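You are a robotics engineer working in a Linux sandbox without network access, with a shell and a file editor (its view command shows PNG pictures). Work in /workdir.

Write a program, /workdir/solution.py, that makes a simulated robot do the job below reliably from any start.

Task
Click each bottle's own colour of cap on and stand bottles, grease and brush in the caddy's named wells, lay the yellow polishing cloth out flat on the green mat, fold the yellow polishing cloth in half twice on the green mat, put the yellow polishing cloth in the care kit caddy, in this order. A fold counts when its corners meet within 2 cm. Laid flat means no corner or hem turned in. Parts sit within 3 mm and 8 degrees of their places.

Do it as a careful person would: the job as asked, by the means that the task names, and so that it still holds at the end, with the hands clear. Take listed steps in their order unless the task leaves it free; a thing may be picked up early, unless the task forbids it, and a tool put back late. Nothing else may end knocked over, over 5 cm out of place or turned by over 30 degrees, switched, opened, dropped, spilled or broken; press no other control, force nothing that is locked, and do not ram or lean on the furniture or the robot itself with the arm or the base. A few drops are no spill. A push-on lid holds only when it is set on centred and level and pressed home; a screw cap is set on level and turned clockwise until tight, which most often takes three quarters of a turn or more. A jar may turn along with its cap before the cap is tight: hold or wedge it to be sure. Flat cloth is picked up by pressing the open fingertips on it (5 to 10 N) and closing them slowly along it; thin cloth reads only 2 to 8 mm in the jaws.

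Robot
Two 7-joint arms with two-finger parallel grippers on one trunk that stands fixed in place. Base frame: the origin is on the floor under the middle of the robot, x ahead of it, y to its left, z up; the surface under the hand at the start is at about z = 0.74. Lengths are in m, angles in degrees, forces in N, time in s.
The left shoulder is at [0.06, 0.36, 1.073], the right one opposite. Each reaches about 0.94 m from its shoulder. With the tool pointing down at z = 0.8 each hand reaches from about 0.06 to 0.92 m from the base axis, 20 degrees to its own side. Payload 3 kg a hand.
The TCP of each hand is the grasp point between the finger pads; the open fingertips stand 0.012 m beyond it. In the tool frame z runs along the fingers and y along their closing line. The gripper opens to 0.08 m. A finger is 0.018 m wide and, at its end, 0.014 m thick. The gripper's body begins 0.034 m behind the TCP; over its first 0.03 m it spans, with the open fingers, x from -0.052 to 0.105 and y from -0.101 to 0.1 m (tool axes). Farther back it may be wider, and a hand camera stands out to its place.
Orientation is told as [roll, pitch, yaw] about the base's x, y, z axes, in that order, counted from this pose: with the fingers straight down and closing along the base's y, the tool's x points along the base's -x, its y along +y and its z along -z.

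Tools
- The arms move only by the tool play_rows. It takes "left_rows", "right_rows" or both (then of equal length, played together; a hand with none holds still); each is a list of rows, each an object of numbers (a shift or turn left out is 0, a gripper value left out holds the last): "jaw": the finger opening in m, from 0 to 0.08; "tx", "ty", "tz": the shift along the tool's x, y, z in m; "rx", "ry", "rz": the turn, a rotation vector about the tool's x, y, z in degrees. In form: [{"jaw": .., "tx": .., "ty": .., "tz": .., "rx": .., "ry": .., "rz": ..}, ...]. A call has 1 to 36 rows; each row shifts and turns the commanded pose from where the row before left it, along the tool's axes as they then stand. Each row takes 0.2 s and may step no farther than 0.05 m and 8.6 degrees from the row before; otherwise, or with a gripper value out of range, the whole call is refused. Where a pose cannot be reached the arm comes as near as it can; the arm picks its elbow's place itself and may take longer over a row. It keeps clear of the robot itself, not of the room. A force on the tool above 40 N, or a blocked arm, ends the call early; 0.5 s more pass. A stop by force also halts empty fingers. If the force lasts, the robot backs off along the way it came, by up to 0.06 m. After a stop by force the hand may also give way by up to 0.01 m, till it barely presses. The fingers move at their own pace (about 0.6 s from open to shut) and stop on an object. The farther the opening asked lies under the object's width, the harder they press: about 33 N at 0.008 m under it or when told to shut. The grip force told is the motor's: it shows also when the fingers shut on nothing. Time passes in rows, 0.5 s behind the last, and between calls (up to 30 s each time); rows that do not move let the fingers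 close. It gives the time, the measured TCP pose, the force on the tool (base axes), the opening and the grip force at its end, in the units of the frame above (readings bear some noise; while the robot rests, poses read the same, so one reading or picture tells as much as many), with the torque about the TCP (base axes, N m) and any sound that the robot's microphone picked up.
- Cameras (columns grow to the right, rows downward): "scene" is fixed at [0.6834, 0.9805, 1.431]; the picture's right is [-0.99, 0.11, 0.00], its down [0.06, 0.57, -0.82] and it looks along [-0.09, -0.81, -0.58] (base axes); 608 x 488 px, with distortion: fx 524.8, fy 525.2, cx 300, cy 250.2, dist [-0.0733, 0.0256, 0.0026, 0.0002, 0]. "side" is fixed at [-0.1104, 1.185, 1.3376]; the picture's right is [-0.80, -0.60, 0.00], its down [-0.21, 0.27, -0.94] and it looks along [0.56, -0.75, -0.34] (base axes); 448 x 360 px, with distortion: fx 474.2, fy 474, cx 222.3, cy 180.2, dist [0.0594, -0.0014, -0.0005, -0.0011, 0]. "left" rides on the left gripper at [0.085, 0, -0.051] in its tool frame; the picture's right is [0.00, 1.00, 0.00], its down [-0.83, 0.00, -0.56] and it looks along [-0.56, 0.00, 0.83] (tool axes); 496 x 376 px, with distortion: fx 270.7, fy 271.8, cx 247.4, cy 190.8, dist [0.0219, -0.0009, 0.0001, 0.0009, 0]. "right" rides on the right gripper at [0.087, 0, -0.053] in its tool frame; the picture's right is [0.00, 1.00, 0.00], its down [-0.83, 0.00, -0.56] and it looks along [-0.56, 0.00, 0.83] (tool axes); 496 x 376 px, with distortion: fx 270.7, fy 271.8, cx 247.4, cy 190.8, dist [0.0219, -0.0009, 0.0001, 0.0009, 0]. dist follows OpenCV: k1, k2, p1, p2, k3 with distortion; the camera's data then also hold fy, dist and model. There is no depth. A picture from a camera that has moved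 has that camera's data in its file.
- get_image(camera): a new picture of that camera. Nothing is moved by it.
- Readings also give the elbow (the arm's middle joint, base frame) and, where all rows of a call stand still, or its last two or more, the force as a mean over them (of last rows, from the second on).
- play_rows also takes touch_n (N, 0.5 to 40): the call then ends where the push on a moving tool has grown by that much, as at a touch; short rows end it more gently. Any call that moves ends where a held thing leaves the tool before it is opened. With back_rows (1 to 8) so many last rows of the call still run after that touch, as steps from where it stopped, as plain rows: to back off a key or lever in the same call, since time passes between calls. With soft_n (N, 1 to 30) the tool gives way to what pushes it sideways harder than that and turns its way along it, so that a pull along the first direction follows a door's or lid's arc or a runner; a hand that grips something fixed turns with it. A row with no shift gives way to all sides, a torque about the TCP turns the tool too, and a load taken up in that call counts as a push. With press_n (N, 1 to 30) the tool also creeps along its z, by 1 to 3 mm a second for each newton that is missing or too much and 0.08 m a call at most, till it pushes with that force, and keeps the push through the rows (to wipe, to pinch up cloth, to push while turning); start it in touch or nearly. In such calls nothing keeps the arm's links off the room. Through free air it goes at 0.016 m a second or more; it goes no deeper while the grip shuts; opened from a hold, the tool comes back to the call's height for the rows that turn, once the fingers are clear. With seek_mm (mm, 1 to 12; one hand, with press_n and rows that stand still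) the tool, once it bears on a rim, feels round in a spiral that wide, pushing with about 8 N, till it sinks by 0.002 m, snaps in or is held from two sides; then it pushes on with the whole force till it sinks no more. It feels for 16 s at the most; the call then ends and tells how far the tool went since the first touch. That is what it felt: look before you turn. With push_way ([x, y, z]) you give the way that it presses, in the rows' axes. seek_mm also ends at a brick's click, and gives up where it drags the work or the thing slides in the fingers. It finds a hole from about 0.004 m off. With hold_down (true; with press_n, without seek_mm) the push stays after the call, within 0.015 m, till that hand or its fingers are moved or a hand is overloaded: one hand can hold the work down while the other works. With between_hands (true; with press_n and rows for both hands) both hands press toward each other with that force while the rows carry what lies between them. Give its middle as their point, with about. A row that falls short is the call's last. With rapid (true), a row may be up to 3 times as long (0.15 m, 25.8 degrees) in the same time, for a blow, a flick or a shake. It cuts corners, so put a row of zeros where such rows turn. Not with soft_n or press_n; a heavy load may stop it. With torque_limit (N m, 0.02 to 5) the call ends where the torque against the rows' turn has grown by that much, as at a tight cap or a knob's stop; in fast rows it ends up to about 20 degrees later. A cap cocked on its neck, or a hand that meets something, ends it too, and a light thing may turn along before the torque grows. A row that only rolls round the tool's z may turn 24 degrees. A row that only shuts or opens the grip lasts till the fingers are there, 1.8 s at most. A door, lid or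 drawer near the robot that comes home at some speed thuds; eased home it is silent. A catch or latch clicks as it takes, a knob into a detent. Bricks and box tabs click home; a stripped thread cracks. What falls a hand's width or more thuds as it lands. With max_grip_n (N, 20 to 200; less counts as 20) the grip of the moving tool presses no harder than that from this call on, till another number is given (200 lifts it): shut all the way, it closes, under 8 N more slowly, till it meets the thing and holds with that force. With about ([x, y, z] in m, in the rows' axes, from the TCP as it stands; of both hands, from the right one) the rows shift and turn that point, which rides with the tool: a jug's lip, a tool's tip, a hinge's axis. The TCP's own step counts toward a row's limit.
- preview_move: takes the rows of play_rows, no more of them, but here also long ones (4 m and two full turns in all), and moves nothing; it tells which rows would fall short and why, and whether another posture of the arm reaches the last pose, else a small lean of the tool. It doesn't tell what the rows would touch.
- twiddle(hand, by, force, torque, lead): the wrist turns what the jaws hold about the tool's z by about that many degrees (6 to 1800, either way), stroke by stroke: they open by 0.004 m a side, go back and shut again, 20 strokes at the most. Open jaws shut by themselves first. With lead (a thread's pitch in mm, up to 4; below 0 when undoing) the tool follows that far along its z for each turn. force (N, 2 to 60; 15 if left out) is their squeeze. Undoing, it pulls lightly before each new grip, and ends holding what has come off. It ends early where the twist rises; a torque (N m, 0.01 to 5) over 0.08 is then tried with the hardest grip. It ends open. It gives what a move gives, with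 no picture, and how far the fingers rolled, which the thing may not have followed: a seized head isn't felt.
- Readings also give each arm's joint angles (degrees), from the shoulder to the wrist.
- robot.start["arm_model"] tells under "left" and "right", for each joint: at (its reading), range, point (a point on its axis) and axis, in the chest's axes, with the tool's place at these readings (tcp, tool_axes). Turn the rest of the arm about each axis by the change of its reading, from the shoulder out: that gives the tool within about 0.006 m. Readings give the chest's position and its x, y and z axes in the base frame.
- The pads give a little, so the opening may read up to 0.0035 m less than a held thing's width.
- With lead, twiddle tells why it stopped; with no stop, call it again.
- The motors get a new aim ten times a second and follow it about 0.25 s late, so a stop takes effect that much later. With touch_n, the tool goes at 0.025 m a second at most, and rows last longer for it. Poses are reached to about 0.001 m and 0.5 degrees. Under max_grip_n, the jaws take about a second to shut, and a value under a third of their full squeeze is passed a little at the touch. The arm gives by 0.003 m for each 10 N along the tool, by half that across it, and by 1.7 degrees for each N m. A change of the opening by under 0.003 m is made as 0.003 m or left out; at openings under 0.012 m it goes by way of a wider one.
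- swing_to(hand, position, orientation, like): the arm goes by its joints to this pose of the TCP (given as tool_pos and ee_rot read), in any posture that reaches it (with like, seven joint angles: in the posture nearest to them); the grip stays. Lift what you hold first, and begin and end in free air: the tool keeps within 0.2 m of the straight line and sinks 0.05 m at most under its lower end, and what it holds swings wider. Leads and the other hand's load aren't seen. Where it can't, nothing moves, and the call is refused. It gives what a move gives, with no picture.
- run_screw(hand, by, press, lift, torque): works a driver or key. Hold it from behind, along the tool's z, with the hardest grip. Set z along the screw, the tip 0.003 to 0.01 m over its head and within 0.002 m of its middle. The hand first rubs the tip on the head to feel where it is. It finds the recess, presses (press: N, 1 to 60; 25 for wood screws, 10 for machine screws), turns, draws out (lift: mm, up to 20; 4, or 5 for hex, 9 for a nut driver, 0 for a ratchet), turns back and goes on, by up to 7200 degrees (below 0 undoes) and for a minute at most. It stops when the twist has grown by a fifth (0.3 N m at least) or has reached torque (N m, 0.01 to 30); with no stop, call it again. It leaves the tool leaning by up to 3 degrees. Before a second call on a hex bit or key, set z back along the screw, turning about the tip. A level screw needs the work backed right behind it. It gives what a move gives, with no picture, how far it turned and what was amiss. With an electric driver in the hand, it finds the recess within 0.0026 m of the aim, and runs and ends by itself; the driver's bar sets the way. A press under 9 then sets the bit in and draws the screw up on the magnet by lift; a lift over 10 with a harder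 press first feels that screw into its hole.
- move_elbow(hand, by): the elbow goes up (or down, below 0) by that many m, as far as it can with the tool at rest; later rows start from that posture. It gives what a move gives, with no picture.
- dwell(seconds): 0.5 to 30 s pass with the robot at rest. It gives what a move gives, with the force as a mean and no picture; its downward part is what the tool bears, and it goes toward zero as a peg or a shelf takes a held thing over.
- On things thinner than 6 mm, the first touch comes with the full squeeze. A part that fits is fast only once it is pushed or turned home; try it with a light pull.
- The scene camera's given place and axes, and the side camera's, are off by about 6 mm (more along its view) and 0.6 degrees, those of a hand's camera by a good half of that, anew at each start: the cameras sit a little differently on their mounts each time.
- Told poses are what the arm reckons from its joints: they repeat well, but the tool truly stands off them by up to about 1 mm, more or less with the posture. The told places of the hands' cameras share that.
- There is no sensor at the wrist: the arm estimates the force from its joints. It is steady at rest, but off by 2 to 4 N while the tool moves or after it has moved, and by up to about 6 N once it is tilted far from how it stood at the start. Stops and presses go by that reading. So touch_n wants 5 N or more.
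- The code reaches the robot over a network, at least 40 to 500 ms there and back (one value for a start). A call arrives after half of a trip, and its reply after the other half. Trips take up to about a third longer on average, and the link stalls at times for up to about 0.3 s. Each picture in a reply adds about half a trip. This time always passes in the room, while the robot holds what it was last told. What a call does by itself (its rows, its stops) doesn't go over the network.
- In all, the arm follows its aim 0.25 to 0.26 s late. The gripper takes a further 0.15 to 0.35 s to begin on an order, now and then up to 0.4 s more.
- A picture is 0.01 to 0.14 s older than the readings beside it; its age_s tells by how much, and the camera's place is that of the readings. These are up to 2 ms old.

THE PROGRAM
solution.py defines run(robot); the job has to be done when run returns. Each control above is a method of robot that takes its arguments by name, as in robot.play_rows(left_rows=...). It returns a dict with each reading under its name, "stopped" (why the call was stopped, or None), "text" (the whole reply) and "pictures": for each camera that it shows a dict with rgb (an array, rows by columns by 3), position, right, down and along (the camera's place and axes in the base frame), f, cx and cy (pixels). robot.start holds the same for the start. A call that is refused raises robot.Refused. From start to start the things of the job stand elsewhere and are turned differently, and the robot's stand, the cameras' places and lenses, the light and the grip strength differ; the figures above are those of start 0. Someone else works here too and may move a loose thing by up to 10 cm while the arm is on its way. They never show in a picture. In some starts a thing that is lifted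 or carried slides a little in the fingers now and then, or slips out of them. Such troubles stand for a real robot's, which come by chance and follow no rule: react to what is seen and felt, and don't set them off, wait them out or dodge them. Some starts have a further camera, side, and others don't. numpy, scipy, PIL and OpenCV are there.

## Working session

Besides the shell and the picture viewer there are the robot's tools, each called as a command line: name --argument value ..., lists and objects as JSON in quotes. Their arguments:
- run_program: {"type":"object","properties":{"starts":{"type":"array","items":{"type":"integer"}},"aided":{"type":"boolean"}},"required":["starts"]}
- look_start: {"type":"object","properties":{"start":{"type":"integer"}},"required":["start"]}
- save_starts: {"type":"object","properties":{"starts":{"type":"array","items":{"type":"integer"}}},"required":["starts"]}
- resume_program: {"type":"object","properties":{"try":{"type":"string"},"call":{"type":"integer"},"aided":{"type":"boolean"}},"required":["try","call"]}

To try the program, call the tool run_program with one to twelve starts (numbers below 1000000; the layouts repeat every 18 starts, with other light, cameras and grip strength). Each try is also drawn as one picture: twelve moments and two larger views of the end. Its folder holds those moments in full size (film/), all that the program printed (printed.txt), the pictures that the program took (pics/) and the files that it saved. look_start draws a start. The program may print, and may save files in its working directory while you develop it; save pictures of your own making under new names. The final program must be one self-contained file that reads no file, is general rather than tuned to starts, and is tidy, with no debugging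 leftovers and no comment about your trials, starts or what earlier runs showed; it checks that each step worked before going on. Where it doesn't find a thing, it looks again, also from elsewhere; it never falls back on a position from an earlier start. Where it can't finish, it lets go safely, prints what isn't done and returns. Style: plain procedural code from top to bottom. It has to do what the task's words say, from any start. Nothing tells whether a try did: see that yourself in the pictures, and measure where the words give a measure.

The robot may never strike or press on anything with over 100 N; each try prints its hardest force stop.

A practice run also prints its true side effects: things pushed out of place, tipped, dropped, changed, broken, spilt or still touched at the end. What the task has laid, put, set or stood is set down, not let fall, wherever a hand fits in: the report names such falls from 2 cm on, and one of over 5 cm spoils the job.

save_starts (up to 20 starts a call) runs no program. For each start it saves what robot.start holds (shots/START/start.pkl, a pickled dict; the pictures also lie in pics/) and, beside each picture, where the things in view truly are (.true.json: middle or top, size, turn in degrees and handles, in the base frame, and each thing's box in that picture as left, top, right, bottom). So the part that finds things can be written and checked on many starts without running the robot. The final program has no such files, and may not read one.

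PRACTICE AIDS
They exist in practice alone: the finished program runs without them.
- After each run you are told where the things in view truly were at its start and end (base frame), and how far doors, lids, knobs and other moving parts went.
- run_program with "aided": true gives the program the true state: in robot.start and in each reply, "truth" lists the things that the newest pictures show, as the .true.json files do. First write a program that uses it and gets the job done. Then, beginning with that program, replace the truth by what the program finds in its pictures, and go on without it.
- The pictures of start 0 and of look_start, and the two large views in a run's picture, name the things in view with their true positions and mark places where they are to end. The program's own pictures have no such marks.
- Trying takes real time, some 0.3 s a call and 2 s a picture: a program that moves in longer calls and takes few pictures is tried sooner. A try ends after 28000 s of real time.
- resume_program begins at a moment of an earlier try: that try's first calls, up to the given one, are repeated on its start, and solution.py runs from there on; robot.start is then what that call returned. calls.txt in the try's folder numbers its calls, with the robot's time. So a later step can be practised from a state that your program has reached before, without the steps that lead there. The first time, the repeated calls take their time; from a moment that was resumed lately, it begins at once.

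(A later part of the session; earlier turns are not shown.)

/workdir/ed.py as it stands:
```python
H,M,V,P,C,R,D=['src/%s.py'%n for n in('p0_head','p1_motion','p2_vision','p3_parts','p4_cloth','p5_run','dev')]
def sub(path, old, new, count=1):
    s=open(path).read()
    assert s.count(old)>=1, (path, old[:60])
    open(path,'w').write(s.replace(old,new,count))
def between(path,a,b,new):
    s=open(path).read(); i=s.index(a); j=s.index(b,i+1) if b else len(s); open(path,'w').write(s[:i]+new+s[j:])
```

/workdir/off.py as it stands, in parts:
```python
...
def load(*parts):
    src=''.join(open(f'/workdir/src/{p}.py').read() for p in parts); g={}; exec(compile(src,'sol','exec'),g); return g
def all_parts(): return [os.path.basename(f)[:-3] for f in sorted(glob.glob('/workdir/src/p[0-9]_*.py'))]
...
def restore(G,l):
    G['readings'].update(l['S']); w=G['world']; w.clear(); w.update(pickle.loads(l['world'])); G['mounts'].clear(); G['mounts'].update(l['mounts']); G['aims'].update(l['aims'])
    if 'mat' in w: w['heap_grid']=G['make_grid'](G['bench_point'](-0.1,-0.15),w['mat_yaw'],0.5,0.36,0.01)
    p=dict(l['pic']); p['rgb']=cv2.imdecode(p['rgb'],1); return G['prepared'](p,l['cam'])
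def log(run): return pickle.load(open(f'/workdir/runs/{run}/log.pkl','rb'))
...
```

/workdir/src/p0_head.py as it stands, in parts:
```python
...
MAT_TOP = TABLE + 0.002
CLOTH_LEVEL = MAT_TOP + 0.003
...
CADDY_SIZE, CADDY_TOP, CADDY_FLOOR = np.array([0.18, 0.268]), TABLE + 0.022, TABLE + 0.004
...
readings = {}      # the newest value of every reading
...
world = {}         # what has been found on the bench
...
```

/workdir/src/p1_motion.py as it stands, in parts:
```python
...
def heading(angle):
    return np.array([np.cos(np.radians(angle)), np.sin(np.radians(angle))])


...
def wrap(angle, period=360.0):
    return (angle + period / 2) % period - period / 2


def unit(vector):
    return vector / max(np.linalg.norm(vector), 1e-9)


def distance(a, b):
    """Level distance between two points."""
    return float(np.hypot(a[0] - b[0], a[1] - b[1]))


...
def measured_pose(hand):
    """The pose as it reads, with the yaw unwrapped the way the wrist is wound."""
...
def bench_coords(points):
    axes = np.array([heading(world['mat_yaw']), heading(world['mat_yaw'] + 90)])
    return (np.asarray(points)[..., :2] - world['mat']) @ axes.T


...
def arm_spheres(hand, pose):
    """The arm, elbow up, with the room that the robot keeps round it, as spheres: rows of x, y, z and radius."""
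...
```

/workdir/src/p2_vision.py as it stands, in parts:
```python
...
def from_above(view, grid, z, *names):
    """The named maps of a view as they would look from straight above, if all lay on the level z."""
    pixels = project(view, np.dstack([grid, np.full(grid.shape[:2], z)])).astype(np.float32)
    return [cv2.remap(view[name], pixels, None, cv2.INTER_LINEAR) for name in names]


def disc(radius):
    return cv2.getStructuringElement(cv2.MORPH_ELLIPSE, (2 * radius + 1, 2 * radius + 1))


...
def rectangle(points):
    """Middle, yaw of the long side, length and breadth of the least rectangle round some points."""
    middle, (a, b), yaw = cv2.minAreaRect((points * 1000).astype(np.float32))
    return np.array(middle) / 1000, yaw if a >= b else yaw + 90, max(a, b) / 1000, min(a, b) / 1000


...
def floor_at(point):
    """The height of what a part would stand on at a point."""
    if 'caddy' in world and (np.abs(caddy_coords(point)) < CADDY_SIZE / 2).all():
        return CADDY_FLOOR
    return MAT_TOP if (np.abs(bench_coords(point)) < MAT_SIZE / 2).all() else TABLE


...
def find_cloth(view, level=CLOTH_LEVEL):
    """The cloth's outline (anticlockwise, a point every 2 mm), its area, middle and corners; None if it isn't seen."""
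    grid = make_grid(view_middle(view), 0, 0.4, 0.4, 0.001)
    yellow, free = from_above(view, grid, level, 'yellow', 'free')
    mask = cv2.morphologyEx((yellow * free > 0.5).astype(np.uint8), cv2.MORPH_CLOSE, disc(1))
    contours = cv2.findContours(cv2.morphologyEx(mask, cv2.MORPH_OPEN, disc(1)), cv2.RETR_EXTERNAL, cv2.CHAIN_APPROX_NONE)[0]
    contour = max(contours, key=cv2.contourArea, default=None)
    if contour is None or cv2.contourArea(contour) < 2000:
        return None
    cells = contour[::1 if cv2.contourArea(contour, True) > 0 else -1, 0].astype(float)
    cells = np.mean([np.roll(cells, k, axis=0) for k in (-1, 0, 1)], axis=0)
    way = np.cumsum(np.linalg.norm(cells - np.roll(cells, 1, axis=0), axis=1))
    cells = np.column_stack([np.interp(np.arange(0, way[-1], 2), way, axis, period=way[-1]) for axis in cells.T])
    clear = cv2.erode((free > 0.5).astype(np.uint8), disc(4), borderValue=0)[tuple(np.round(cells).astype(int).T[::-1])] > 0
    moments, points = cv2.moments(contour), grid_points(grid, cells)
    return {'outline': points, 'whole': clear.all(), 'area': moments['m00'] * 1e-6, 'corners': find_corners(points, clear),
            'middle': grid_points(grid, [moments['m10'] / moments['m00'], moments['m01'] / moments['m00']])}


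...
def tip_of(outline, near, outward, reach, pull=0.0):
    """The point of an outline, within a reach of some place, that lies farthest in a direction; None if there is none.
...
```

```bash
cd /workdir; cp -r src src_bak11; cat >> src/p2_vision.py <<'E'


def top_edge(view, corner, along, inward):
    """Where the top layer of a folded cloth ends short of a side: the innermost straight step in brightness that runs from near a corner.

    Gives a point of that edge and its direction; None if none shows.
    """
    cell, rows, columns = 0.0007, np.arange(-17, 72), np.arange(140)
    rgb, yellow = from_above(view, corner + cell * (columns[None, :, None] * along + rows[:, None, None] * inward), CLOTH_LEVEL, 'rgb', 'yellow')
    inside = cv2.erode((yellow > 0.5).astype(np.float32), disc(3))
    fine, broad = (cv2.GaussianBlur(np.log(rgb.sum(axis=2) + 30) * inside, (0, 0), blur) / (cv2.GaussianBlur(inside, (0, 0), blur) + 1e-6)
                   for blur in (1, 3))
    steps = np.clip(np.gradient(fine - broad, axis=0), -0.02, 0.02) * cv2.erode(inside, disc(1))
    noise = 1.5 * np.median(np.abs(steps[inside > 0])) * np.sqrt(len(columns))
    lines = np.array(list(itertools.product(rows, np.arange(-0.25, 0.1, 0.005))))
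    tracks = np.clip(np.round(lines[:, :1] + lines[:, 1:] * columns).astype(int), rows[0], rows[-1])
    edges = []
    for _ in range(3):
        scores = steps[tracks - rows[0], columns].sum(axis=1)
        if scores.max() > max([11 * noise] + [0.4 * score for _, _, score in edges]):
            edges.append((*lines[scores.argmax()], scores.max()))
            steps[np.abs(rows[:, None] - tracks[scores.argmax()]) < 5] = 0
    depth, slant, _ = max(edges, default=(None, None, None))
    return None if depth is None else (corner + cell * depth * inward, unit(along + slant * inward))


def corner_gap(cloth):
    """The way from the top corner of the twice folded cloth to the farthest of its other corners that shows."""
    points, yaw = cloth['outline'], rectangle(cloth['outline'])[1]
    along, inward = (heading(spine + wrap(yaw - spine, 90)) for spine in world['spines'])
    corner = tip_of(points, cloth['middle'], -along - inward, 1.0)
    tips = [tip_of(points, corner, -heading(angle) @ [inward, along], 0.06) for angle in ANG]
    edge = top_edge(cloth['view'], corner, along, inward)
    if edge:
        across = unit(inward - (inward @ edge[1]) * edge[1])
        offsets = points - edge[0] - 0.002 * across
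        tips.insert(0, points[(np.abs(offsets @ across) + 0.02 * np.abs(offsets @ edge[1])).argmin()] - 0.002 * across)
    return max((tip - tips[0] for tip in tips), key=np.linalg.norm)
E
python3 - <<'E'
from ed import *
sub(V,"return {'outline': points, 'whole'","return {'view': view, 'outline': points, 'whole'")
E
cat > t61.py <<'E'
from off import *
import sys
G=load(*all_parts()); globals().update(G)
D=pickle.load(open(os.environ.get('DS','v/packets.pkl'),'rb'))
X=[]
for i,(run,k,l,C) in list(enumerate(D)):
    v=restore(G,l); X.append((find_cloth(v),dict(G['world']),C))
for ANG in ((15,45,75),(20,45,70),(25,45,65),(20,45,60),(30,60),(25,60)):
    G['ANG']=ANG; R=[]
    for cl,w,C in X:
        G['world'].update(w); est=np.linalg.norm(corner_gap(cl))
        R.append((max(np.linalg.norm(a-b) for a,b in itertools.combinations(C,2)),max(distance(a,b) for a,b in itertools.combinations(C,2)),est,floor_at(cl['middle'])==CADDY_FLOOR))
    R=np.array(R)*1000; m=R[:,0]<40; e=(R[:,2]-R[:,1])[m]; e3=(R[:,2]-R[:,0])[m]; print(ANG,'2D: mean %.1f sd %.1f'%(e.mean(),e.std()),'3D: mean %.1f sd %.1f'%(e3.mean(),e3.std()),[(th,int((R[:,2]<=th).sum()),int((R[R[:,2]<=th,0]>20.5).sum())) for th in (14,15,16,17,18,19)])
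    if ANG==(25,45,65): print(sorted((int(r[2]),int(r[1]),int(r[0]),'mT'[int(r[3]>0)]) for r in R))
E
python3 t61.py
```

```text
(15, 45, 75) 2D: mean -0.2 sd 3.4 3D: mean -1.8 sd 4.5 [(14, 15, 1), (15, 15, 1), (16, 16, 1), (17, 18, 2), (18, 21, 4), (19, 24, 5)]
(20, 45, 70) 2D: mean -1.0 sd 3.1 3D: mean -2.6 sd 4.1 [(14, 15, 1), (15, 15, 1), (16, 18, 2), (17, 19, 2), (18, 23, 5), (19, 27, 6)]
(25, 45, 65) 2D: mean -1.5 sd 3.3 3D: mean -3.1 sd 4.3 [(14, 15, 1), (15, 17, 1), (16, 20, 2), (17, 21, 3), (18, 25, 6), (19, 28, 7)]
[(4, 10, 15, 'T'), (7, 11, 15, 'm'), (7, 12, 15, 'm'), (7, 15, 21, 'm'), (8, 10, 18, 'T'), (8, 13, 15, 'm'), (8, 18, 18, 'm'), (9, 9, 10, 'm'), (9, 11, 11, 'm'), (9, 14, 15, 'm'), (10, 11, 11, 'm'), (10, 12, 12, 'm'), (11, 16, 18, 'm'), (11, 17, 19, 'm'), (13, 19, 19, 'm'), (14, 16, 16, 'm'), (14, 20, 20, 'm'), (15, 12, 14, 'm'), (15, 16, 19, 'm'), (15, 19, 21, 'm'), (16, 24, 31, 'T'), (17, 19, 20, 'm'), (17, 19, 21, 'm'), (17, 21, 21, 'm'), (17, 21, 21, 'm'), (18, 17, 18, 'm'), (18, 19, 20, 'T'), (18, 20, 21, 'm'), (19, 20, 20, 'm'), (19, 20, 21, 'T'), (19, 22, 24, 'T'), (20, 16, 17, 'm'), (20, 21, 22, 'T'), (20, 21, 22, 'T'), (21, 19, 19, 'm'), (21, 19, 20, 'm'), (21, 22, 22, 'm'), (21, 22, 22, 'm'), (21, 24, 25, 'T'), (22, 21, 22, 'm'), (22, 22, 23, 'm'), (22, 24, 25, 'T'), (22, 26, 31, 'm'), (22, 26, 32, 'm'), (23, 25, 25, 'm'), (23, 26, 28, 'T'), (24, 19, 19, 'm'), (24, 22, 22, 'T'), (24, 23, 25, 'T'), (24, 33, 33, 'm'), (25, 24, 24, 'm'), (25, 24, 25, 'm'), (26, 23, 24, 'T'), (26, 25, 26, 'm'), (26, 25, 26, 'm'), (26, 26, 26, 'm'), (26, 27, 27, 'm'), (26, 28, 28, 'T'), (27, 26, 27, 'T'), (28, 23, 23, 'T'), (28, 25, 26, 'T'), (29, 30, 35, 'T'), (31, 34, 36, 'T'), (32, 32, 32, 'T'), (32, 34, 39, 'm'), (33, 34, 38, 'm'), (35, 30, 31, 'T'), (42, 42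, 43, 'T'), (49, 46, 46, 'T'), (53, 64, 64, 'm'), (54, 57, 57, 'm')]
(20, 45, 60) 2D: mean -1.0 sd 3.1 3D: mean -2.6 sd 4.1 [(14, 15, 1), (15, 15, 1), (16, 18, 2), (17, 19, 2), (18, 23, 5), (19, 27, 6)]
(30, 60) 2D: mean -2.1 sd 3.5 3D: mean -3.7 sd 4.4 [(14, 16, 1), (15, 18, 1), (16, 22, 3), (17, 23, 4), (18, 26, 6), (19, 29, 7)]
(25, 60) 2D: mean -1.5 sd 3.3 3D: mean -3.1 sd 4.3 [(14, 15, 1), (15, 17, 1), (16, 20, 2), (17, 21, 3), (18, 25, 6), (19, 28, 7)]
```

```bash
cd /workdir; for s in 11 12 13 14 15 16; do grep -A12 "trial real 1" runs/071_start$s/out.txt | grep -E "released|pull" | cut -c1-170; done; cat t48.py; cat t36.py | head -30
```

```text
C| ST released #77 w17.7 gap 36 [[1, -3, 4], [18, 3, 13], [-17, 2, 3], [-1, 3, 4]] tail -82.0
C| pull z 4.5 f 3.8
C| ST pulled 18 jaw 0 #79 w0.0 gap 23 [[1, -3, 4], [7, 1, 12], [-14, 3, 3], [-1, 3, 4]] tail -16.0
C| ST released #78 w18.0 gap 28 [[0, -1, 5], [0, 1, 11], [21, -5, 5], [-7, -2, 3]] tail -82.0
C| pull z 5.0 f 1.6
C| ST pulled 21 jaw 60 #80 w59.5 gap 20 [[-6, 1, 5], [-5, 2, 12], [12, -6, 5], [5, -2, 3]] tail -23.0
C| ST released #83 w17.8 gap 36 [[-4, -6, 4], [16, 17, 23], [5, 4, 7], [-6, -4, 6]] tail -51.0
C| pull z 5.9 f 3.1
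C| ST pulled 15 jaw 60 #85 w59.8 gap 32 [[-2, -6, 4], [9, 16, 24], [3, 5, 7], [-5, -5, 5]] tail -21.0
C| ST released #99 w18.2 gap 47 [[25, -9, 10], [8, 4, 13], [-8, -4, 8], [-20, 3, 5]] tail -114.0
C| pull z 4.5 f 2.0
C| ST pulled 25 jaw 0 #101 w0.3 gap 28 [[15, -8, 11], [-3, 4, 12], [3, -4, 5], [-9, 3, 4]] tail -42.0
C| ST released #80 w17.6 gap 26 [[21, -9, 14], [1, 4, 14], [-1, -2, 6], [-2, -5, 3]] tail -77.0
C| pull z 4.5 f 1.7
C| ST pulled 20 jaw 60 #82 w59.6 gap 15 [[6, -3, 17], [0, 6, 13], [0, 0, 6], [-1, -2, 3]] tail -26.0
C| ST released #88 w17.6 gap 24 [[18, -7, 19], [-4, 2, 15], [-1, 0, 11], [1, 0, 7]] tail -90.0
C| pull z 2.8 f 1.1
C| ST pulled 17 jaw 0 #90 w0.0 gap 19 [[4, -4, 23], [-4, 2, 13], [-1, 1, 9], [3, 1, 5]] tail -30.0
# calls in a time span: t48.py RUN t0 t1
from off import *
import sys
G=load(*all_parts()); globals().update(G)
L=log(sys.argv[1]); restore(G,L[-1]); C=pickle.load(open(f'runs/{sys.argv[1]}/calls.pkl','rb'))
for c in C:
    S=c['S']
    if float(sys.argv[2])<=S['t']<=float(sys.argv[3]):
        readings.update(S); P={h:measured_pose(h) for h in HANDS}
        print('%.0f'%S['t'],'>'.join(c['by'][-4:-1]),*['%s%s w%.1f'%(h[0].upper(),np.r_[1000*bench_coords(P[h]),1000*(P[h][2]-MAT_TOP),P[h][3:]].round().astype(int).tolist(),1000*width(h)) for h in HANDS],'gap %d'%(1000*arms_gap(P)),(S['stopped'] or '')[:60])
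        if len(sys.argv)>4: print('     ',*['%s el%s mod%s j%s'%(h[0].upper(),np.r_[1000*bench_coords(S[h+'_elbow']),1000*(S[h+'_elbow'][2]-MAT_TOP)].round().astype(int).tolist(),np.r_[1000*bench_coords(arm_spheres(h,P[h])[3,:3]),1000*(arm_spheres(h,P[h])[3,2]-MAT_TOP)].round().astype(int).tolist(),np.round(S[h+'_joint angles']).astype(int).tolist()) for h in HANDS])
from off import *
import sys
G=load(*all_parts()); globals().update(G)
for run in sys.argv[1:]:
    L=log(run); restore(G,L[-1]); C=pickle.load(open(f'runs/{run}/calls.pkl','rb')); n=0; last=-99
    for i,c in enumerate(C):
        S=c['S']; readings.update(S)
        bad=S['stopped'] and 'as much' not in S['stopped'] or 'out of reach' in S['text'] or 'leant' in S['text'] or max(miss(h,c['aims'][h]) for h in HANDS)>0.012 and not S['stopped'] and 'press_n' not in c['a']
        if bad and S['t']>last+15:
            last=S['t']; P={h:measured_pose(h) for h in HANDS}
            print(run[4:],S['t'],[b for b in c['by'] if b not in('move','move_hands','g','call')][-3:],c['a'],'gap %.3f'%arms_gap(P),[l[:110] for l in S['text'].split('\n') if 'reach' in l or 'leant' in l][:1])
            for h in HANDS:
                if miss(h,c['aims'][h])>0.004 or 'leant' in S['text'] or 'other arm' in S['text']: print('    ',h[0],bench_coords(P[h]).round(2),P[h][2:].round(2),'miss %.3f'%miss(h,c['aims'][h]),np.round(S[h+'_joint angles']).astype(int),'elbow off',(np.array(S[h+'_elbow'])-arm_spheres(h,P[h])[3,:3]).round(2))
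```

```bash
cd /workdir; grep -v "^ *C|" runs/071_start17/out.txt | cut -c1-200 | head -120
```

```text
search (caddy,oil,wash,oil cap,wash cap,brush,grease) t 0.0 #0
  note_things (dict) -> (wash,brush,oil cap,wash cap,caddy,oil) t 2.3 #1
  note_things (dict) -> (wash,oil,grease) t 7.4 #2
calibrate (left) t 7.4 #2
calibrate (right) t 28.9 #6
click_cap (oil) t 50.2 #10
  pick (left,oil cap) t 50.2 #10
    note_things (dict,oil cap) -> (oil cap,wash cap) t 55.9 #11
    lower (left,[0.4946, 0.2392, 0.757, -25.0, 0.0, 0.0],0.0210,0.0000,7) -> -0.0001 t 62.2 #11
  note_things (dict,oil) -> (wash,oil,grease) t 68.2 #12
  lower (left,[0.662, 0.0413, 0.8291, -25.0, 0.0, 0.0],0.0250,0.0040) -> 0.0013 t 73.5 #12
  ! 75.7 ['heard: snap']
click_cap (wash) t 78.5 #12
  pick (right,wash cap) t 78.5 #12
    note_things (dict,wash cap) -> (brush,grease,wash cap) t 87.1 #13
    lower (right,[0.4982, 0.1693, 0.757, 35.0, 0.0, 0.0],0.0210,0.0000,7) -> -0.0001 t 93.5 #13
  note_things (dict,wash) -> (wash,oil,grease) t 99.7 #14
  lower (right,[0.7522, -0.0338, 0.8383, 25.0, 0.0, 0.0],0.0250,0.0040) -> 0.0022 t 104.5 #14
  ! 106.6 ['heard: snap']
A step went wrong: an arm fell short.
recover () t 107.6 #14
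  set_down (right,(right)) t 108.7 #14
    ! 115.4 ['stopped in row 8 (right hand): the force on the tool passed its limit at 40 N (the readings are from after the stop); the commanded pose is now the me']
While making things safe: stopped in row 8 (right hand): the force on the tool passed its limit at 40 N (the readings are from after the stop); the commanded pose is now the measured one.
recover () t 119.3 #14
  set_down (right,(right)) t 120.4 #14
    ! 124.6 ['stopped in row 9 (right hand): the force on the tool passed its limit at 45 N (the readings are from after the stop); the commanded pose is now the me']
While making things safe: stopped in row 9 (right hand): the force on the tool passed its limit at 45 N (the readings are from after the stop); the commanded pose is now the measured one.
recover () t 127.7 #14
  set_down (right,(right)) t 128.8 #14
    ! 133.1 ['stopped in row 9 (right hand): the force on the tool passed its limit at 40 N (the readings are from after the stop); the commanded pose is now the me']
While making things safe: stopped in row 9 (right hand): the force on the tool passed its limit at 40 N (the readings are from after the stop); the commanded pose is now the measured one.
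recover () t 136.2 #14
  set_down (right,(right)) t 137.3 #14
    ! 141.3 ['stopped in row 8 (right hand): the force on the tool passed its limit at 40 N (the readings are from after the stop); the commanded pose is now the me']
While making things safe: stopped in row 8 (right hand): the force on the tool passed its limit at 40 N (the readings are from after the stop); the commanded pose is now the measured one.
search (caddy,oil,wash,wash cap,brush,grease) t 144.3 #14
  ! 145.7 ['stopped in row 4 (right hand): the held thing left the tool; the commanded pose is now the measured one']
Could not look at the bench from one place: stopped in row 4 (right hand): the held thing left the tool; the commanded pose is now the measured one.
  note_things (dict) -> (wash,oil,grease) t 147.2 #15
  note_things (dict) -> () t 150.3 #16
  note_things (dict) -> () t 153.6 #17
  note_things (dict) -> (caddy,oil) t 156.8 #18
  note_things (dict) -> (wash,oil,grease) t 159.9 #19
  note_things (dict) -> (brush,grease) t 163.0 #20
  note_things (dict) -> () t 167.4 #21
  note_things (dict) -> () t 171.3 #22
A step went wrong: could not find the wash cap.
recover () t 171.3 #22
search (caddy,oil,wash,wash cap,brush,grease) t 172.9 #22
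  note_things (dict) -> (brush,caddy,oil,grease) t 181.2 #23
  note_things (dict) -> (wash,oil,grease) t 187.5 #24
  note_things (dict) -> (oil,grease) t 190.2 #25
  note_things (dict) -> () t 193.4 #26
  note_things (dict) -> (brush,caddy,oil,grease) t 200.1 #27
  note_things (dict) -> (wash,oil) t 203.0 #28
  note_things (dict) -> (brush,caddy,oil) t 205.5 #29
  note_things (dict) -> () t 210.8 #30
  note_things (dict) -> () t 213.4 #31
A step went wrong: could not find the wash cap.
recover () t 213.4 #31
search (caddy,oil,wash,wash cap,brush,grease) t 213.4 #31
  note_things (dict) -> (brush,caddy,oil,grease) t 216.3 #32
  note_things (dict) -> (wash,oil,grease) t 221.4 #33
  note_things (dict) -> (oil,grease) t 224.2 #34
  note_things (dict) -> () t 227.4 #35
  note_things (dict) -> (brush,caddy,oil,grease) t 234.9 #36
  note_things (dict) -> (wash,oil) t 237.8 #37
  note_things (dict) -> (brush,caddy,oil) t 240.3 #38
  note_things (dict) -> () t 245.6 #39
  note_things (dict) -> () t 248.2 #40
A step went wrong: could not find the wash cap.
recover () t 248.2 #40
search (caddy,oil,wash,wash cap,brush,grease) t 248.2 #40
  note_things (dict) -> (brush,caddy,oil,grease) t 251.0 #41
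  note_things (dict) -> (wash,oil,grease) t 255.7 #42
  note_things (dict) -> (oil,grease) t 258.5 #43
  note_things (dict) -> () t 261.8 #44
  note_things (dict) -> (brush,caddy,oil,grease) t 269.3 #45
  note_things (dict) -> (wash,oil,grease) t 272.1 #46
  note_things (dict) -> (brush,caddy,oil) t 274.7 #47
  note_things (dict) -> () t 279.9 #48
  note_things (dict) -> () t 283.2 #49
A step went wrong: could not find the wash cap.
recover () t 283.2 #49
recover () t 283.2 #49
Gave up, as the same step went wrong too often. Not done: cap the wash bottle; stand the brush in its well; stand the grease in its well; stand the wash in its well; stand the oil in its well; lay the
{'left': array([ 7.70503534e-01, -6.13993832e+00, -1.25647235e+00, -3.87499921e-01,
       -2.79502898e-02,  5.30252525e-04]), 'right': array([-2.53740469,  0.78062486, -5.0290559 , -0.03340349,  0.01882246,
        0.03452908])}
```

```bash
cd /workdir; python3 t48.py 071_start17 96 110 1; python3 - <<'E'
import pickle
C=pickle.load(open('/workdir/runs/071_start17/calls.pkl','rb'))
for c in C:
    if 104<c['S']['t']<108: print(c['a'],c['S']['text'][:900],c['aims']['right'].round(4)); print()
E
python3 t36.py 071_start13 071_start29 071_start34 071_start14 070_start31 | cut -c1-260
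```

```text
96 g>pick>move L[7, 418, 358, 30, 0, 0] w30.1 R[-302, 104, 45, 35, 0, 0] w18.2 gap 281 
      L el[-436, 574, 654] mod[-446, 540, 656] j[6, -11, -34, 125, -7, 65, 6] R el[-698, 38, 487] mod[-700, 66, 488] j[42, 47, 10, 92, -11, 42, 22]
100 hover>travel>move L[7, 418, 358, 30, 0, 0] w30.1 R[-267, -221, 217, 25, 0, 0] w17.9 gap 485 
      L el[-436, 574, 654] mod[-446, 541, 656] j[6, -11, -34, 125, -7, 65, 6] R el[-718, -69, 484] mod[-715, -59, 485] j[21, 47, 6, 64, -4, 69, 2]
102 lower>come_over>move L[7, 418, 358, 30, 0, 0] w30.1 R[-265, -220, 122, 25, 0, 0] w17.9 gap 482 
      L el[-436, 574, 654] mod[-446, 541, 656] j[6, -11, -34, 125, -7, 65, 6] R el[-703, -73, 450] mod[-699, -63, 450] j[22, 54, 5, 66, -5, 60, 3]
104 g>lower>move L[7, 418, 358, 30, 0, 0] w30.1 R[-265, -220, 99, 25, 0, 0] w17.9 gap 482 stopped in row 8 (right hand): the force on the tool changed
      L el[-436, 574, 654] mod[-446, 540, 656] j[6, -11, -34, 125, -7, 65, 6] R el[-699, -74, 439] mod[-695, -65, 440] j[22, 56, 5, 66, -5, 58, 2]
107 g>click_cap>move L[6, 418, 358, 30, 0, 0] w30.1 R[-263, -220, 98, 25, 0, 0] w18.1 gap 482 
      L el[-436, 574, 654] mod[-447, 541, 656] j[6, -11, -34, 125, -7, 65, 6] R el[-698, -75, 436] mod[-695, -65, 437] j[22, 57, 5, 65, -5, 58, 3]
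108 g>click_cap>move L[6, 418, 359, 30, 0, 0] w30.1 R[-263, -220, 97, 25, 1, 0] w18.1 gap 481 
      L el[-436, 574, 654] mod[-447, 541, 656] j[6, -11, -34, 125, -7, 65, 6] R el[-698, -75, 437] mod[-695, -64, 438] j[22, 56, 5, 66, -5, 57, 2]
109 make_safe>g>recover L[6, 418, 359, 30, 0, 0] w30.1 R[-263, -220, 97, 25, 1, 0] w18.1 gap 481 
      L el[-436, 574, 654] mod[-447, 541, 656] j[6, -11, -34, 125, -7, 65, 6] R el[-698, -75, 438] mod[-695, -64, 438] j[22, 56, 5, 66, -5, 57, 2]
{'right_rows': 8, 'touch_n': 5} t: 104.5
left_tool_pos: [0.494, 0.6087, 1.1001]
left_ee_rot: [0.2, 0.2, 30.1]
left_force: [0.0, 0.1, 0.7]
left_ft_torque: [0.01, -0.03, 0.0]
left_width: 0.0301
left_grip_force: 0.0
left_joint angles: [6.4, -11.3, -34.2, 124.6, -7.2, 65.1, 5.9]
left_elbow: [0.07, 0.406, 1.3959]
right_tool_pos: [0.7525, -0.034, 0.8405]
right_ee_rot: [-0.1, -0.1, 25.2]
right_force: [1.0, -0.4, 1.5]
right_ft_torque: [0.36, -0.18, -0.03]
right_width: 0.0179
right_grip_force: 27.3
right_joint angles: [21.8, 56.0, 5.3, 66.2, -5.3, 57.9, 2.4]
right_elbow: [0.343, -0.238, 1.1813]
right joints allow a turn about the tool's z of: [130.0, -230.0]
chest position: [-0.0, -0.0002, 1.0729]
chest axes: [[1.0, 0.0, 0.0], [0.0, 1.0, 0.0], [0.0, 0.0, 1.0]]
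stopped in row 8 (right hand): the force on the tool changed by as much as was asked; the commanded pose now lies on the row's line, as far along as the tool got [ 0.7522 -0.0338  0.8343 25.      0.      0.    ]

{'right_rows': 7, 'touch_n': 18} t: 106.6
left_tool_pos: [0.4936, 0.6086, 1.1003]
left_ee_rot: [0.2, 0.2, 30.1]
left_force: [0.1, 0.0, 0.6]
left_ft_torque: [0.03, -0.04, 0.01]
left_width: 0.0301
left_grip_force: 0.0
left_joint angles: [6.4, -11.3, -34.2, 124.6, -7.2, 65.1, 5.9]
left_elbow: [0.07, 0.406, 1.3959]
right_tool_pos: [0.754, -0.0335, 0.8396]
right_ee_rot: [0.0, -0.2, 24.7]
right_force: [-1.9, -2.3, 16.6]
right_ft_torque: [0.06, -0.09, 0.02]
right_width: 0.0181
right_grip_force: 27.1
right_joint angles: [21.9, 56.7, 5.2, 65.3, -5.1, 58.1, 2.7]
right_elbow: [0.3441, -0.238, 1.1781]
right joints allow a turn about the tool's z of: [130.0, -230.0]
chest position: [-0.0004, -0.0003, 1.0729]
chest axes: [[1.0, 0.0, 0.0004], [0.0, 1.0, 0.0001], [-0.0004, -0.0001, 1.0]]
heard: snap [ 0.7522 -0.0338  0.8283 25.      0.      0.    ]

{'right_rows': 1} t: 107.6
left_tool_pos: [0.4931, 0.6082, 1.1008]
left_ee_rot: [0.2, 0.2, 30.1]
left_force: [0.0, 0.1, 0.7]
left_ft_torque: [0.02, -0.04, 0.01]
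left_width: 0.0301
left_grip_force: 0.0
left_joint angles: [6.4, -11.3, -34.2, 124.6, -7.2, 65.1, 5.9]
left_elbow: [0.07, 0.406, 1.3959]
right_tool_pos: [0.7544, -0.0328, 0.8394]
right_ee_rot: [-0.3, -0.8, 25.1]
right_force: [-3.6, -3.0, 32.2]
right_ft_torque: [0.07, -0.29, 0.0]
right_width: 0.0181
right_grip_force: 27.2
right_joint angles: [21.9, 56.4, 5.2, 66.0, -5.4, 57.0, 2.5]
right_elbow: [0.344, -0.2381, 1.1791]
right joints allow a turn about the tool's z of: [130.0, -230.0]
chest position: [-0.0009, -0.0001, 1.0729]
chest axes: [[1.0, 0.0, 0.0009], [0.0, 1.0, 0.0001], [-0.0009, -0.0001, 1.0]] [ 0.7522 -0.0338  0.8283 25.      0.      0.    ]

start13 238.0 ['see_cloth', 'look_at', 'travel'] {'left_rows': 15} gap 0.122 ['left hand out of reach, approached as far as the arm can: row 14 (row 14: the arm would meet the other arm; sh']
     l [-0.24  0.15] [  1.06 -36.1   -0.08   0.06] miss 0.097 [ 31  13  10 104  -2  64   5] elbow off [0.01 0.01 0.  ]
     r [-0.16 -0.14] [ 0.77 15.    0.07  0.12] miss 0.001 [-126  -47  133  121   58   39  -49] elbow off [-0.03  0.16 -0.05]
start13 259.8 ['pinch', 'travel', 'raise_elbow'] {'hand': 'right', 'by': 0.3} gap 0.263 ['right hand out of reach, approached as far as the arm can: row 1']
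start13 293.1 ['see_cloth', 'look_at', 'travel'] {'left_rows': 15} gap 0.113 ['left hand out of reach, approached as far as the arm can: row 14 (row 14: the arm would meet the other arm; sh']
     l [-0.23  0.14] [  1.06 -36.8   -0.06  -0.08] miss 0.085 [ 28  14  14 102  -4  64   6] elbow off [ 0.01  0.01 -0.  ]
     r [-0.16 -0.14] [ 0.77 15.1  -0.29 -0.08] miss 0.002 [-129  -45  136  121   55   37  -47] elbow off [-0.03  0.15 -0.04]
start13 313.5 ['pinch', 'travel', 'raise_elbow'] {'hand': 'right', 'by': 0.3} gap 0.243 ['right hand out of reach, approached as far as the arm can: row 1']
start13 347.6 ['see_cloth', 'look_at', 'travel'] {'left_rows': 15} gap 0.137 ['left hand out of reach, approached as far as the arm can: row 13 (row 13: the arm would meet the other arm; sh']
     l [-0.24  0.16] [ 1.06e+00 -3.42e+01 -1.40e-01 -3.00e-02] miss 0.118 [ 21  11  18 107  -4  63   7] elbow off [ 0.01  0.01 -0.  ]
     r [-0.16 -0.14] [ 0.77 15.   -0.29 -0.08] miss 0.003 [-120  -53  126  120   66   45  -52] elbow off [-0.04  0.19 -0.07]
start13 367.1 ['look_at', 'travel', 'raise_elbow'] {'hand': 'right', 'by': 0.3} gap 0.068 ['right hand out of reach, approached as far as the arm can: row 1']
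start13 416.9 ['look_at', 'travel', 'raise_elbow'] {'hand': 'right', 'by': 0.3} gap 0.149 ['right hand out of reach, approached as far as the arm can: row 1']
start13 669.1 ['look_at', 'travel', 'raise_elbow'] {'hand': 'right', 'by': 0.3} gap 0.366 ['right hand out of reach, approached as far as the arm can: row 1']
start13 685.8 ['look_at', 'travel', 'raise_elbow'] {'hand': 'right', 'by': 0.3} gap 0.356 ['right hand out of reach, approached as far as the arm can: row 1']
start29 397.1 ['look_at', 'travel', 'raise_elbow'] {'hand': 'left', 'by': 0.3} gap 0.280 ['left hand out of reach, approached as far as the arm can: row 1']
start29 413.0 ['pinch', 'travel', 'raise_elbow'] {'hand': 'left', 'by': 0.3} gap 0.166 ['left hand out of reach, approached as far as the arm can: row 1']
start29 519.1 ['make_way', 'park', 'raise_elbow'] {'hand': 'left', 'by': 0.3} gap 0.442 ['left hand out of reach, approached as far as the arm can: row 1']
start29 563.4 ['make_way', 'park', 'raise_elbow'] {'hand': 'right', 'by': 0.3} gap 0.304 ['right hand out of reach, approached as far as the arm can: row 1']
start29 700.9 ['corner_trials', 'pinch', 'pinch'] {'left_rows': 9, 'press_n': 8, 'max_grip_n': 20} gap 0.168 []
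     l [-0.2 -0.1] [ 7.50e-01  8.11e+01 -1.00e-01  2.00e-02] miss 0.012 [ 32  41 -13 111  18  30  87] elbow off [-0.02 -0.04 -0.  ]
start34 103.3 ['shift', 'pick'] {'left_rows': 2} gap 0.206 []
start34 209.3 ['stand_in_well', '<genexpr>', 'into_well'] {'left_rows': 3, 'press_n': 7, 'seek_mm': 4} gap 0.177 []
     l [-0.49 -0.09] [  0.79 -44.5   -1.07   1.19] miss 0.009 [ 42  27   4 128  -4  26   5] elbow off [0.01 0.01 0.  ]
start34 415.2 ['stand_in_well', '<genexpr>', 'into_well'] {'left_rows': 3, 'press_n': 7, 'seek_mm': 4} gap 0.292 []
     l [-0.35 -0.09] [ 0.83 45.1   0.   -0.14] miss 0.019 [ 36  22  -4 128   3  29  74] elbow off [-0.   -0.01 -0.  ]
start34 553.4 ['lay_by_hem', 'lay_by_two', 'follow'] {'left_rows': 36, 'right_rows': 36} gap 0.054 []
     l [-0.01  0.07] [   0.91 -132.71   -8.28   -8.82] miss 0.203 [  25   31  -37  106   29   62 -159] elbow off [ 0.01 -0.08 -0.01]
     r [-0.23  0.06] [  0.91 114.39   8.55   9.4 ] miss 0.428 [ 28  49  36  82 -37  47 -40] elbow off [ 0.07 -0.05 -0.02]
start34 588.4 ['look_at', 'travel', 'raise_elbow'] {'hand': 'left', 'by': 0.3} gap 0.389 ['left hand out of reach, approached as far as the arm can: row 1']
start14 226.1 ['aim_at', 'hover', 'travel'] {'right_rows': 7} gap 0.211 []
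     r [-0.26 -0.17] [ 0.87 35.1  -0.48  0.15] miss 0.173 [23 51 10 71 -8 59 -2] elbow off [ 0.01 -0.02 -0.  ]
start14 437.5 ['make_way', 'park', 'raise_elbow'] {'hand': 'left', 'by': 0.3} gap 0.534 ['left hand out of reach, approached as far as the arm can: row 1']
start14 529.2 ['make_way', 'park', 'raise_elbow'] {'hand': 'left', 'by': 0.3} gap 0.534 ['left hand out of reach, approached as far as the arm can: row 1']
start14 628.4 ['look_at', 'travel', 'raise_elbow'] {'hand': 'left', 'by': 0.3} gap 0.104 ['left hand out of reach, approached as far as the arm can: row 1']
start14 647.2 ['pinch', 'travel', 'raise_elbow'] {'hand': 'left', 'by': 0.3} gap 0.291 ['left hand out of reach, approached as far as the arm can: row 1']
start14 680.0 ['look_at', 'travel', 'raise_elbow'] {'hand': 'left', 'by': 0.3} gap 0.092 ['left hand out of reach, approached as far as the arm can: row 1']
start31 320.3 ['look_at', 'travel', 'raise_elbow'] {'hand': 'right', 'by': 0.3} gap 0.170 ['right hand out of reach, approached as far as the arm can: row 1']
     l [0.02 0.15] [  0.9  -90.09  22.17 -11.93] miss 0.004 [ 20  53  11  74 -14  30 -54] elbow off [ 0.01  0.02 -0.  ]
start31 563.4 ['pinch', 'travel', 'raise_elbow'] {'hand': 'right', 'by': 0.3} gap 0.457 ['right hand out of reach, approached as far as the arm can: row 1']
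start31 676.4 ['see_cloth', 'look_at', 'travel'] {'left_rows': 15} gap 0.076 ['left hand out of reach, approached as far as the arm can: row 15 (row 15: the arm would meet the other arm; sh']
     l [-0.22  0.09] [  1.05 -40.9    0.     0.  ] miss 0.033 [ 19  23  28  92 -12  67   8] elbow off [ 0.03  0.03 -0.  ]
     r [-0.16 -0.14] [ 0.77 14.6   0.29 -0.34] miss 0.003 [ 33  36 -26 123  33  27 -33] elbow off [-0.01  0.09 -0.01]
start31 754.8 ['see_cloth', 'look_at', 'travel'] {'left_rows': 12} gap 0.084 ['left hand out of reach, approached as far as the arm can: row 12 (row 12: the arm would meet the other arm; sh']
     l [-0.22  0.1 ] [  1.06 -40.7   -0.13  -0.15] miss 0.040 [ 13  25  35  92 -15  68  10] elbow off [ 0.04  0.04 -0.01]
     r [-0.16 -0.14] [ 0.77 14.8  -0.14 -0.24] miss 0.001 [ 36  37 -29 122  36  29 -35] elbow off [-0.01  0.1  -0.02]
start31 797.7 ['see_cloth', 'look_at', 'travel'] {'left_rows': 14} gap 0.061 ['left hand out of reach, approached as far as the arm can: row 13 (row 13: the arm would meet the other arm; sh']
     l [-0.23  0.09] [  1.06 -41.6    0.     0.  ] miss 0.060 [ 16  24  33  93 -14  68  10] elbow off [ 0.03  0.03 -0.01]
     r [-0.15 -0.13] [ 0.78 15.    0.31  0.39] miss 0.003 [ 27  34 -20 121  25  28 -28] elbow off [-0.01  0.06 -0.01]
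start31 880.5 ['see_cloth', 'look_at', 'travel'] {'left_rows': 12} gap 0.061 ['left hand out of reach, approached as far as the arm can: row 12 (row 12: the arm would meet the other arm; sh']
     l [-0.22  0.07] [  1.05 -42.9   -0.29   0.27] miss 0.010 [ 12  31  41  86 -20  71  12] elbow off [ 0.05  0.05 -0.01]
     r [-0.16 -0.14] [ 0.77 14.7  -0.05 -0.22] miss 0.003 [ 22  34 -16 124  21  25 -25] elbow off [-0.01  0.05 -0.  ]
```

```bash
cd /workdir; python3 - <<'E'
from off import *
G=load(*all_parts()); globals().update(G)
for run,t0,t1 in (('071_start13',150,300),):
    L=log(run); restore(G,L[-1]); C=pickle.load(open(f'runs/{run}/calls.pkl','rb')); last=None
    for c in C:
        S=c['S']
        if t0<S['t']<t1:
            readings.update(S); P=measured_pose('right'); j=np.round(S['right_joint angles']).astype(int)
            if last is None or np.abs(j-last).max()>6: print('%.0f'%S['t'],'>'.join(c['by'][-4:-1]),np.r_[1000*bench_coords(P),1000*(P[2]-MAT_TOP),P[3:]].round().astype(int).tolist(),j.tolist(),(np.array(S['right_elbow'])-arm_spheres('right',P)[3,:3]).round(2)); last=j
E
python3 t49.py 071 13 | cut -c1-1500
```

```text
152 make_way>park>move [-450, -329, 358, -30, 0, 0] [-42, -48, 10, 156, 8, 73, -8] [ 0.03  0.04 -0.  ]
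155 hover>travel>move [-297, -183, 138, 1, 0, 0] [-30, -1, 29, 154, 2, 27, -2] [0. 0. 0.]
159 g>lower>move [-296, -182, 97, 1, 0, 0] [-29, 7, 27, 154, -10, 20, 6] [-0.   -0.02 -0.  ]
162 g>pick>move [-297, -181, 127, 0, 0, 0] [-30, 1, 29, 154, -2, 26, 0] [ 0. -0.  0.]
164 hover>travel>move [-393, -91, 218, 11, 0, 0] [-13, -34, 32, 165, 24, 47, -13] [-0.02  0.09 -0.01]
166 into_well>come_over>move [-393, -89, 138, 11, 0, 0] [-16, -17, 37, 168, 23, 27, -11] [-0.02  0.06 -0.01]
170 g>into_well>move [-393, -89, 114, 10, 0, 0] [-19, -10, 40, 168, 19, 21, -8] [-0.01  0.04 -0.  ]
174 stand_in_well>let_go>move [-393, -90, 158, 11, 0, 0] [-14, -22, 35, 168, 24, 32, -12] [-0.02  0.06 -0.01]
176 hover>travel>move [-268, -127, 138, 10, 0, 0] [-28, 4, 34, 148, -4, 29, -1] [ 0.   -0.01 -0.  ]
179 lower>come_over>move [-270, -125, 108, 11, 0, 0] [-26, 9, 31, 148, -11, 25, 4] [ 0.   -0.03 -0.  ]
181 g>lower>move [-270, -126, 87, 11, 0, 0] [-24, 13, 28, 148, -18, 22, 9] [ 0.   -0.04 -0.  ]
184 g>pick>move [-271, -125, 117, 10, 0, 0] [-27, 7, 32, 149, -9, 25, 2] [ 0.   -0.02 -0.  ]
185 hover>travel>move [-350, -89, 218, 1, 0, 0] [-21, -25, 37, 158, 21, 45, -3] [-0.02  0.08 -0.01]
187 into_well>come_over>move [-350, -88, 130, 0, 0, 0] [-27, -8, 44, 161, 13, 24, 4] [-0.01  0.03 -0.  ]
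191 g>into_well>move [-350, -89, 105, 0, 0, 0] [-30, -1, 44, 161, 2, 19, 12] [-0.  0.  0.]
193 g>into_well>move [-350, -89, 91, 0, 0, 0] [-31, 3, 42, 161, -8, 16, 19] [ 0.   -0.01 -0.  ]
195 stand_in_well>let_go>move [-350, -89, 158, 0, 0, 0] [-24, -14, 42, 161, 19, 31, 0] [-0.01  0.05 -0.  ]
198 look_at>travel>move [-62, -7, 338, 15, -10, -3] [-13, 35, 41, 73, -21, 89, 11] [ 0.02 -0.06 -0.01]
202 look_at>travel>move [-394, -312, 318, -23, -18, 8] [-47, -25, 22, 141, 8, 82, -8] [ 0.02  0.05 -0.  ]
204 pinch>travel>move [-490, -245, 112, -8, -25, 0] [-42, -16, 32, 170, 4, 47, -8] [ 0.01  0.05 -0.  ]
207 lay_by_corner>pinch>pinch [-482, -246, 54, -8, -24, 1] [-48, 3, 32, 168, -13, 34, 5] [-0.   -0.01 -0.  ]
208 lay_by_corner>pinch>pinch [-482, -246, 23, -8, -24, 0] [-49, 12, 28, 166, -28, 30, 16] [-0.01 -0.05 -0.  ]
215 lay_by_corner>pinch>pinch [-489, -260, 43, -8, -24, 0] [-51, 6, 30, 168, -22, 32, 8] [-0.01 -0.03 -0.  ]
226 lay_by_corner>drag_by_one>move [-156, 218, 419, 15, 0, 0] [-104, -37, 118, 71, 32, 90, 5] [-0.04  0.08 -0.03]
229 lay_by_corner>drag_by_one>move [-160, 230, 121, 15, 0, 0] [-104, -52, 130, 92, 46, 58, -3] [-0.08  0.11 -0.05]
234 lay_by_corner>drag_by_one>move [-160, -140, 28, 15, 0, 0] [-126, -47, 133, 121, 58, 39, -49] [-0.03  0.16 -0.05]
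251 g>lay_by_side>release [-160, -139, 157, 15, 0, 0] [-113, -34, 115, 124, 42, 49, -39] [-0.01  0.15 -0.04]
252 see_cloth>look_at>travel [-160, -139, 157, 15, 0, 0] [-137, -19, 142, 126, 18, 40, -23] [-0.    0.06 -0.01]
258 look_at>travel>move [-90, -33, 318, 13, -19, -4] [-137, -38, 136, 73, 21, 98, -13] [-0.01  0.07 -0.02]
260 pinch>pinch>travel [-90, -33, 318, 13, -19, -5] [-155, -32, 164, 74, 7, 96, -5] [-0.    0.02 -0.  ]
264 pinch>travel>move [-202, 78, 112, 62, 3, -1] [-115, -28, 143, 124, 25, 34, -52] [-0.04  0.08 -0.01]
266 lay_by_corner>pinch>pinch [-200, 73, 55, 62, 3, -1] [-117, -36, 146, 122, 34, 30, -58] [-0.05  0.09 -0.02]
268 lay_by_corner>pinch>pinch [-200, 73, 24, 63, 3, -1] [-118, -41, 147, 120, 41, 28, -63] [-0.06  0.1  -0.02]
281 lay_by_corner>drag_by_one>move [-159, 219, 421, 15, 0, 0] [-106, -34, 123, 72, 28, 89, 6] [-0.04  0.07 -0.02]
284 lay_by_corner>drag_by_one>move [-159, 230, 119, 15, 0, 0] [-106, -50, 134, 93, 42, 56, -1] [-0.07  0.1  -0.04]
290 lay_by_corner>drag_by_one>move [-161, -139, 29, 15, 0, 0] [-129, -45, 136, 121, 55, 37, -47] [-0.03  0.15 -0.04]
13: [t202 28] K (r2.4) !an arm fell short. !an arm fell short. !an arm fell short. !an arm fell short. !an arm fell short. !an arm fell short. !an arm fell short. !an arm fell short. !an arm fell short. 37 S 38 K (r2.8) !an arm fell short. !an arm fell short. !an arm fell short. !an arm fell short. !an arm fell short. !an arm fell short. !an arm fell short. !an arm fell short. !an arm fell short. 53 S 53 K (r2.8) !an arm fell short. !an arm fell short. !an arm fell short. !an arm fell short. !an arm fell short. !an arm fell short. !an arm fell short. !an arm fell short. !an arm fell short. !an arm fell short. !an arm fell short. !an arm fell short. !the cloth is not to be seen. 47 (l2.4 r2.4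) 91 (l1.8 r1.8) 98O F1 (l2.4 r2.4) [283x142 g5,17] F2 (r3.8) [147x144 g21] [147x144 g21] (r7.3) [151x143 g32] [150x145 g32] (r3.2) [151x146 g39] [150x146 g39] (r4.9) [147x145 g36] [147x144 g32] !Traceback (most recent call last):
```

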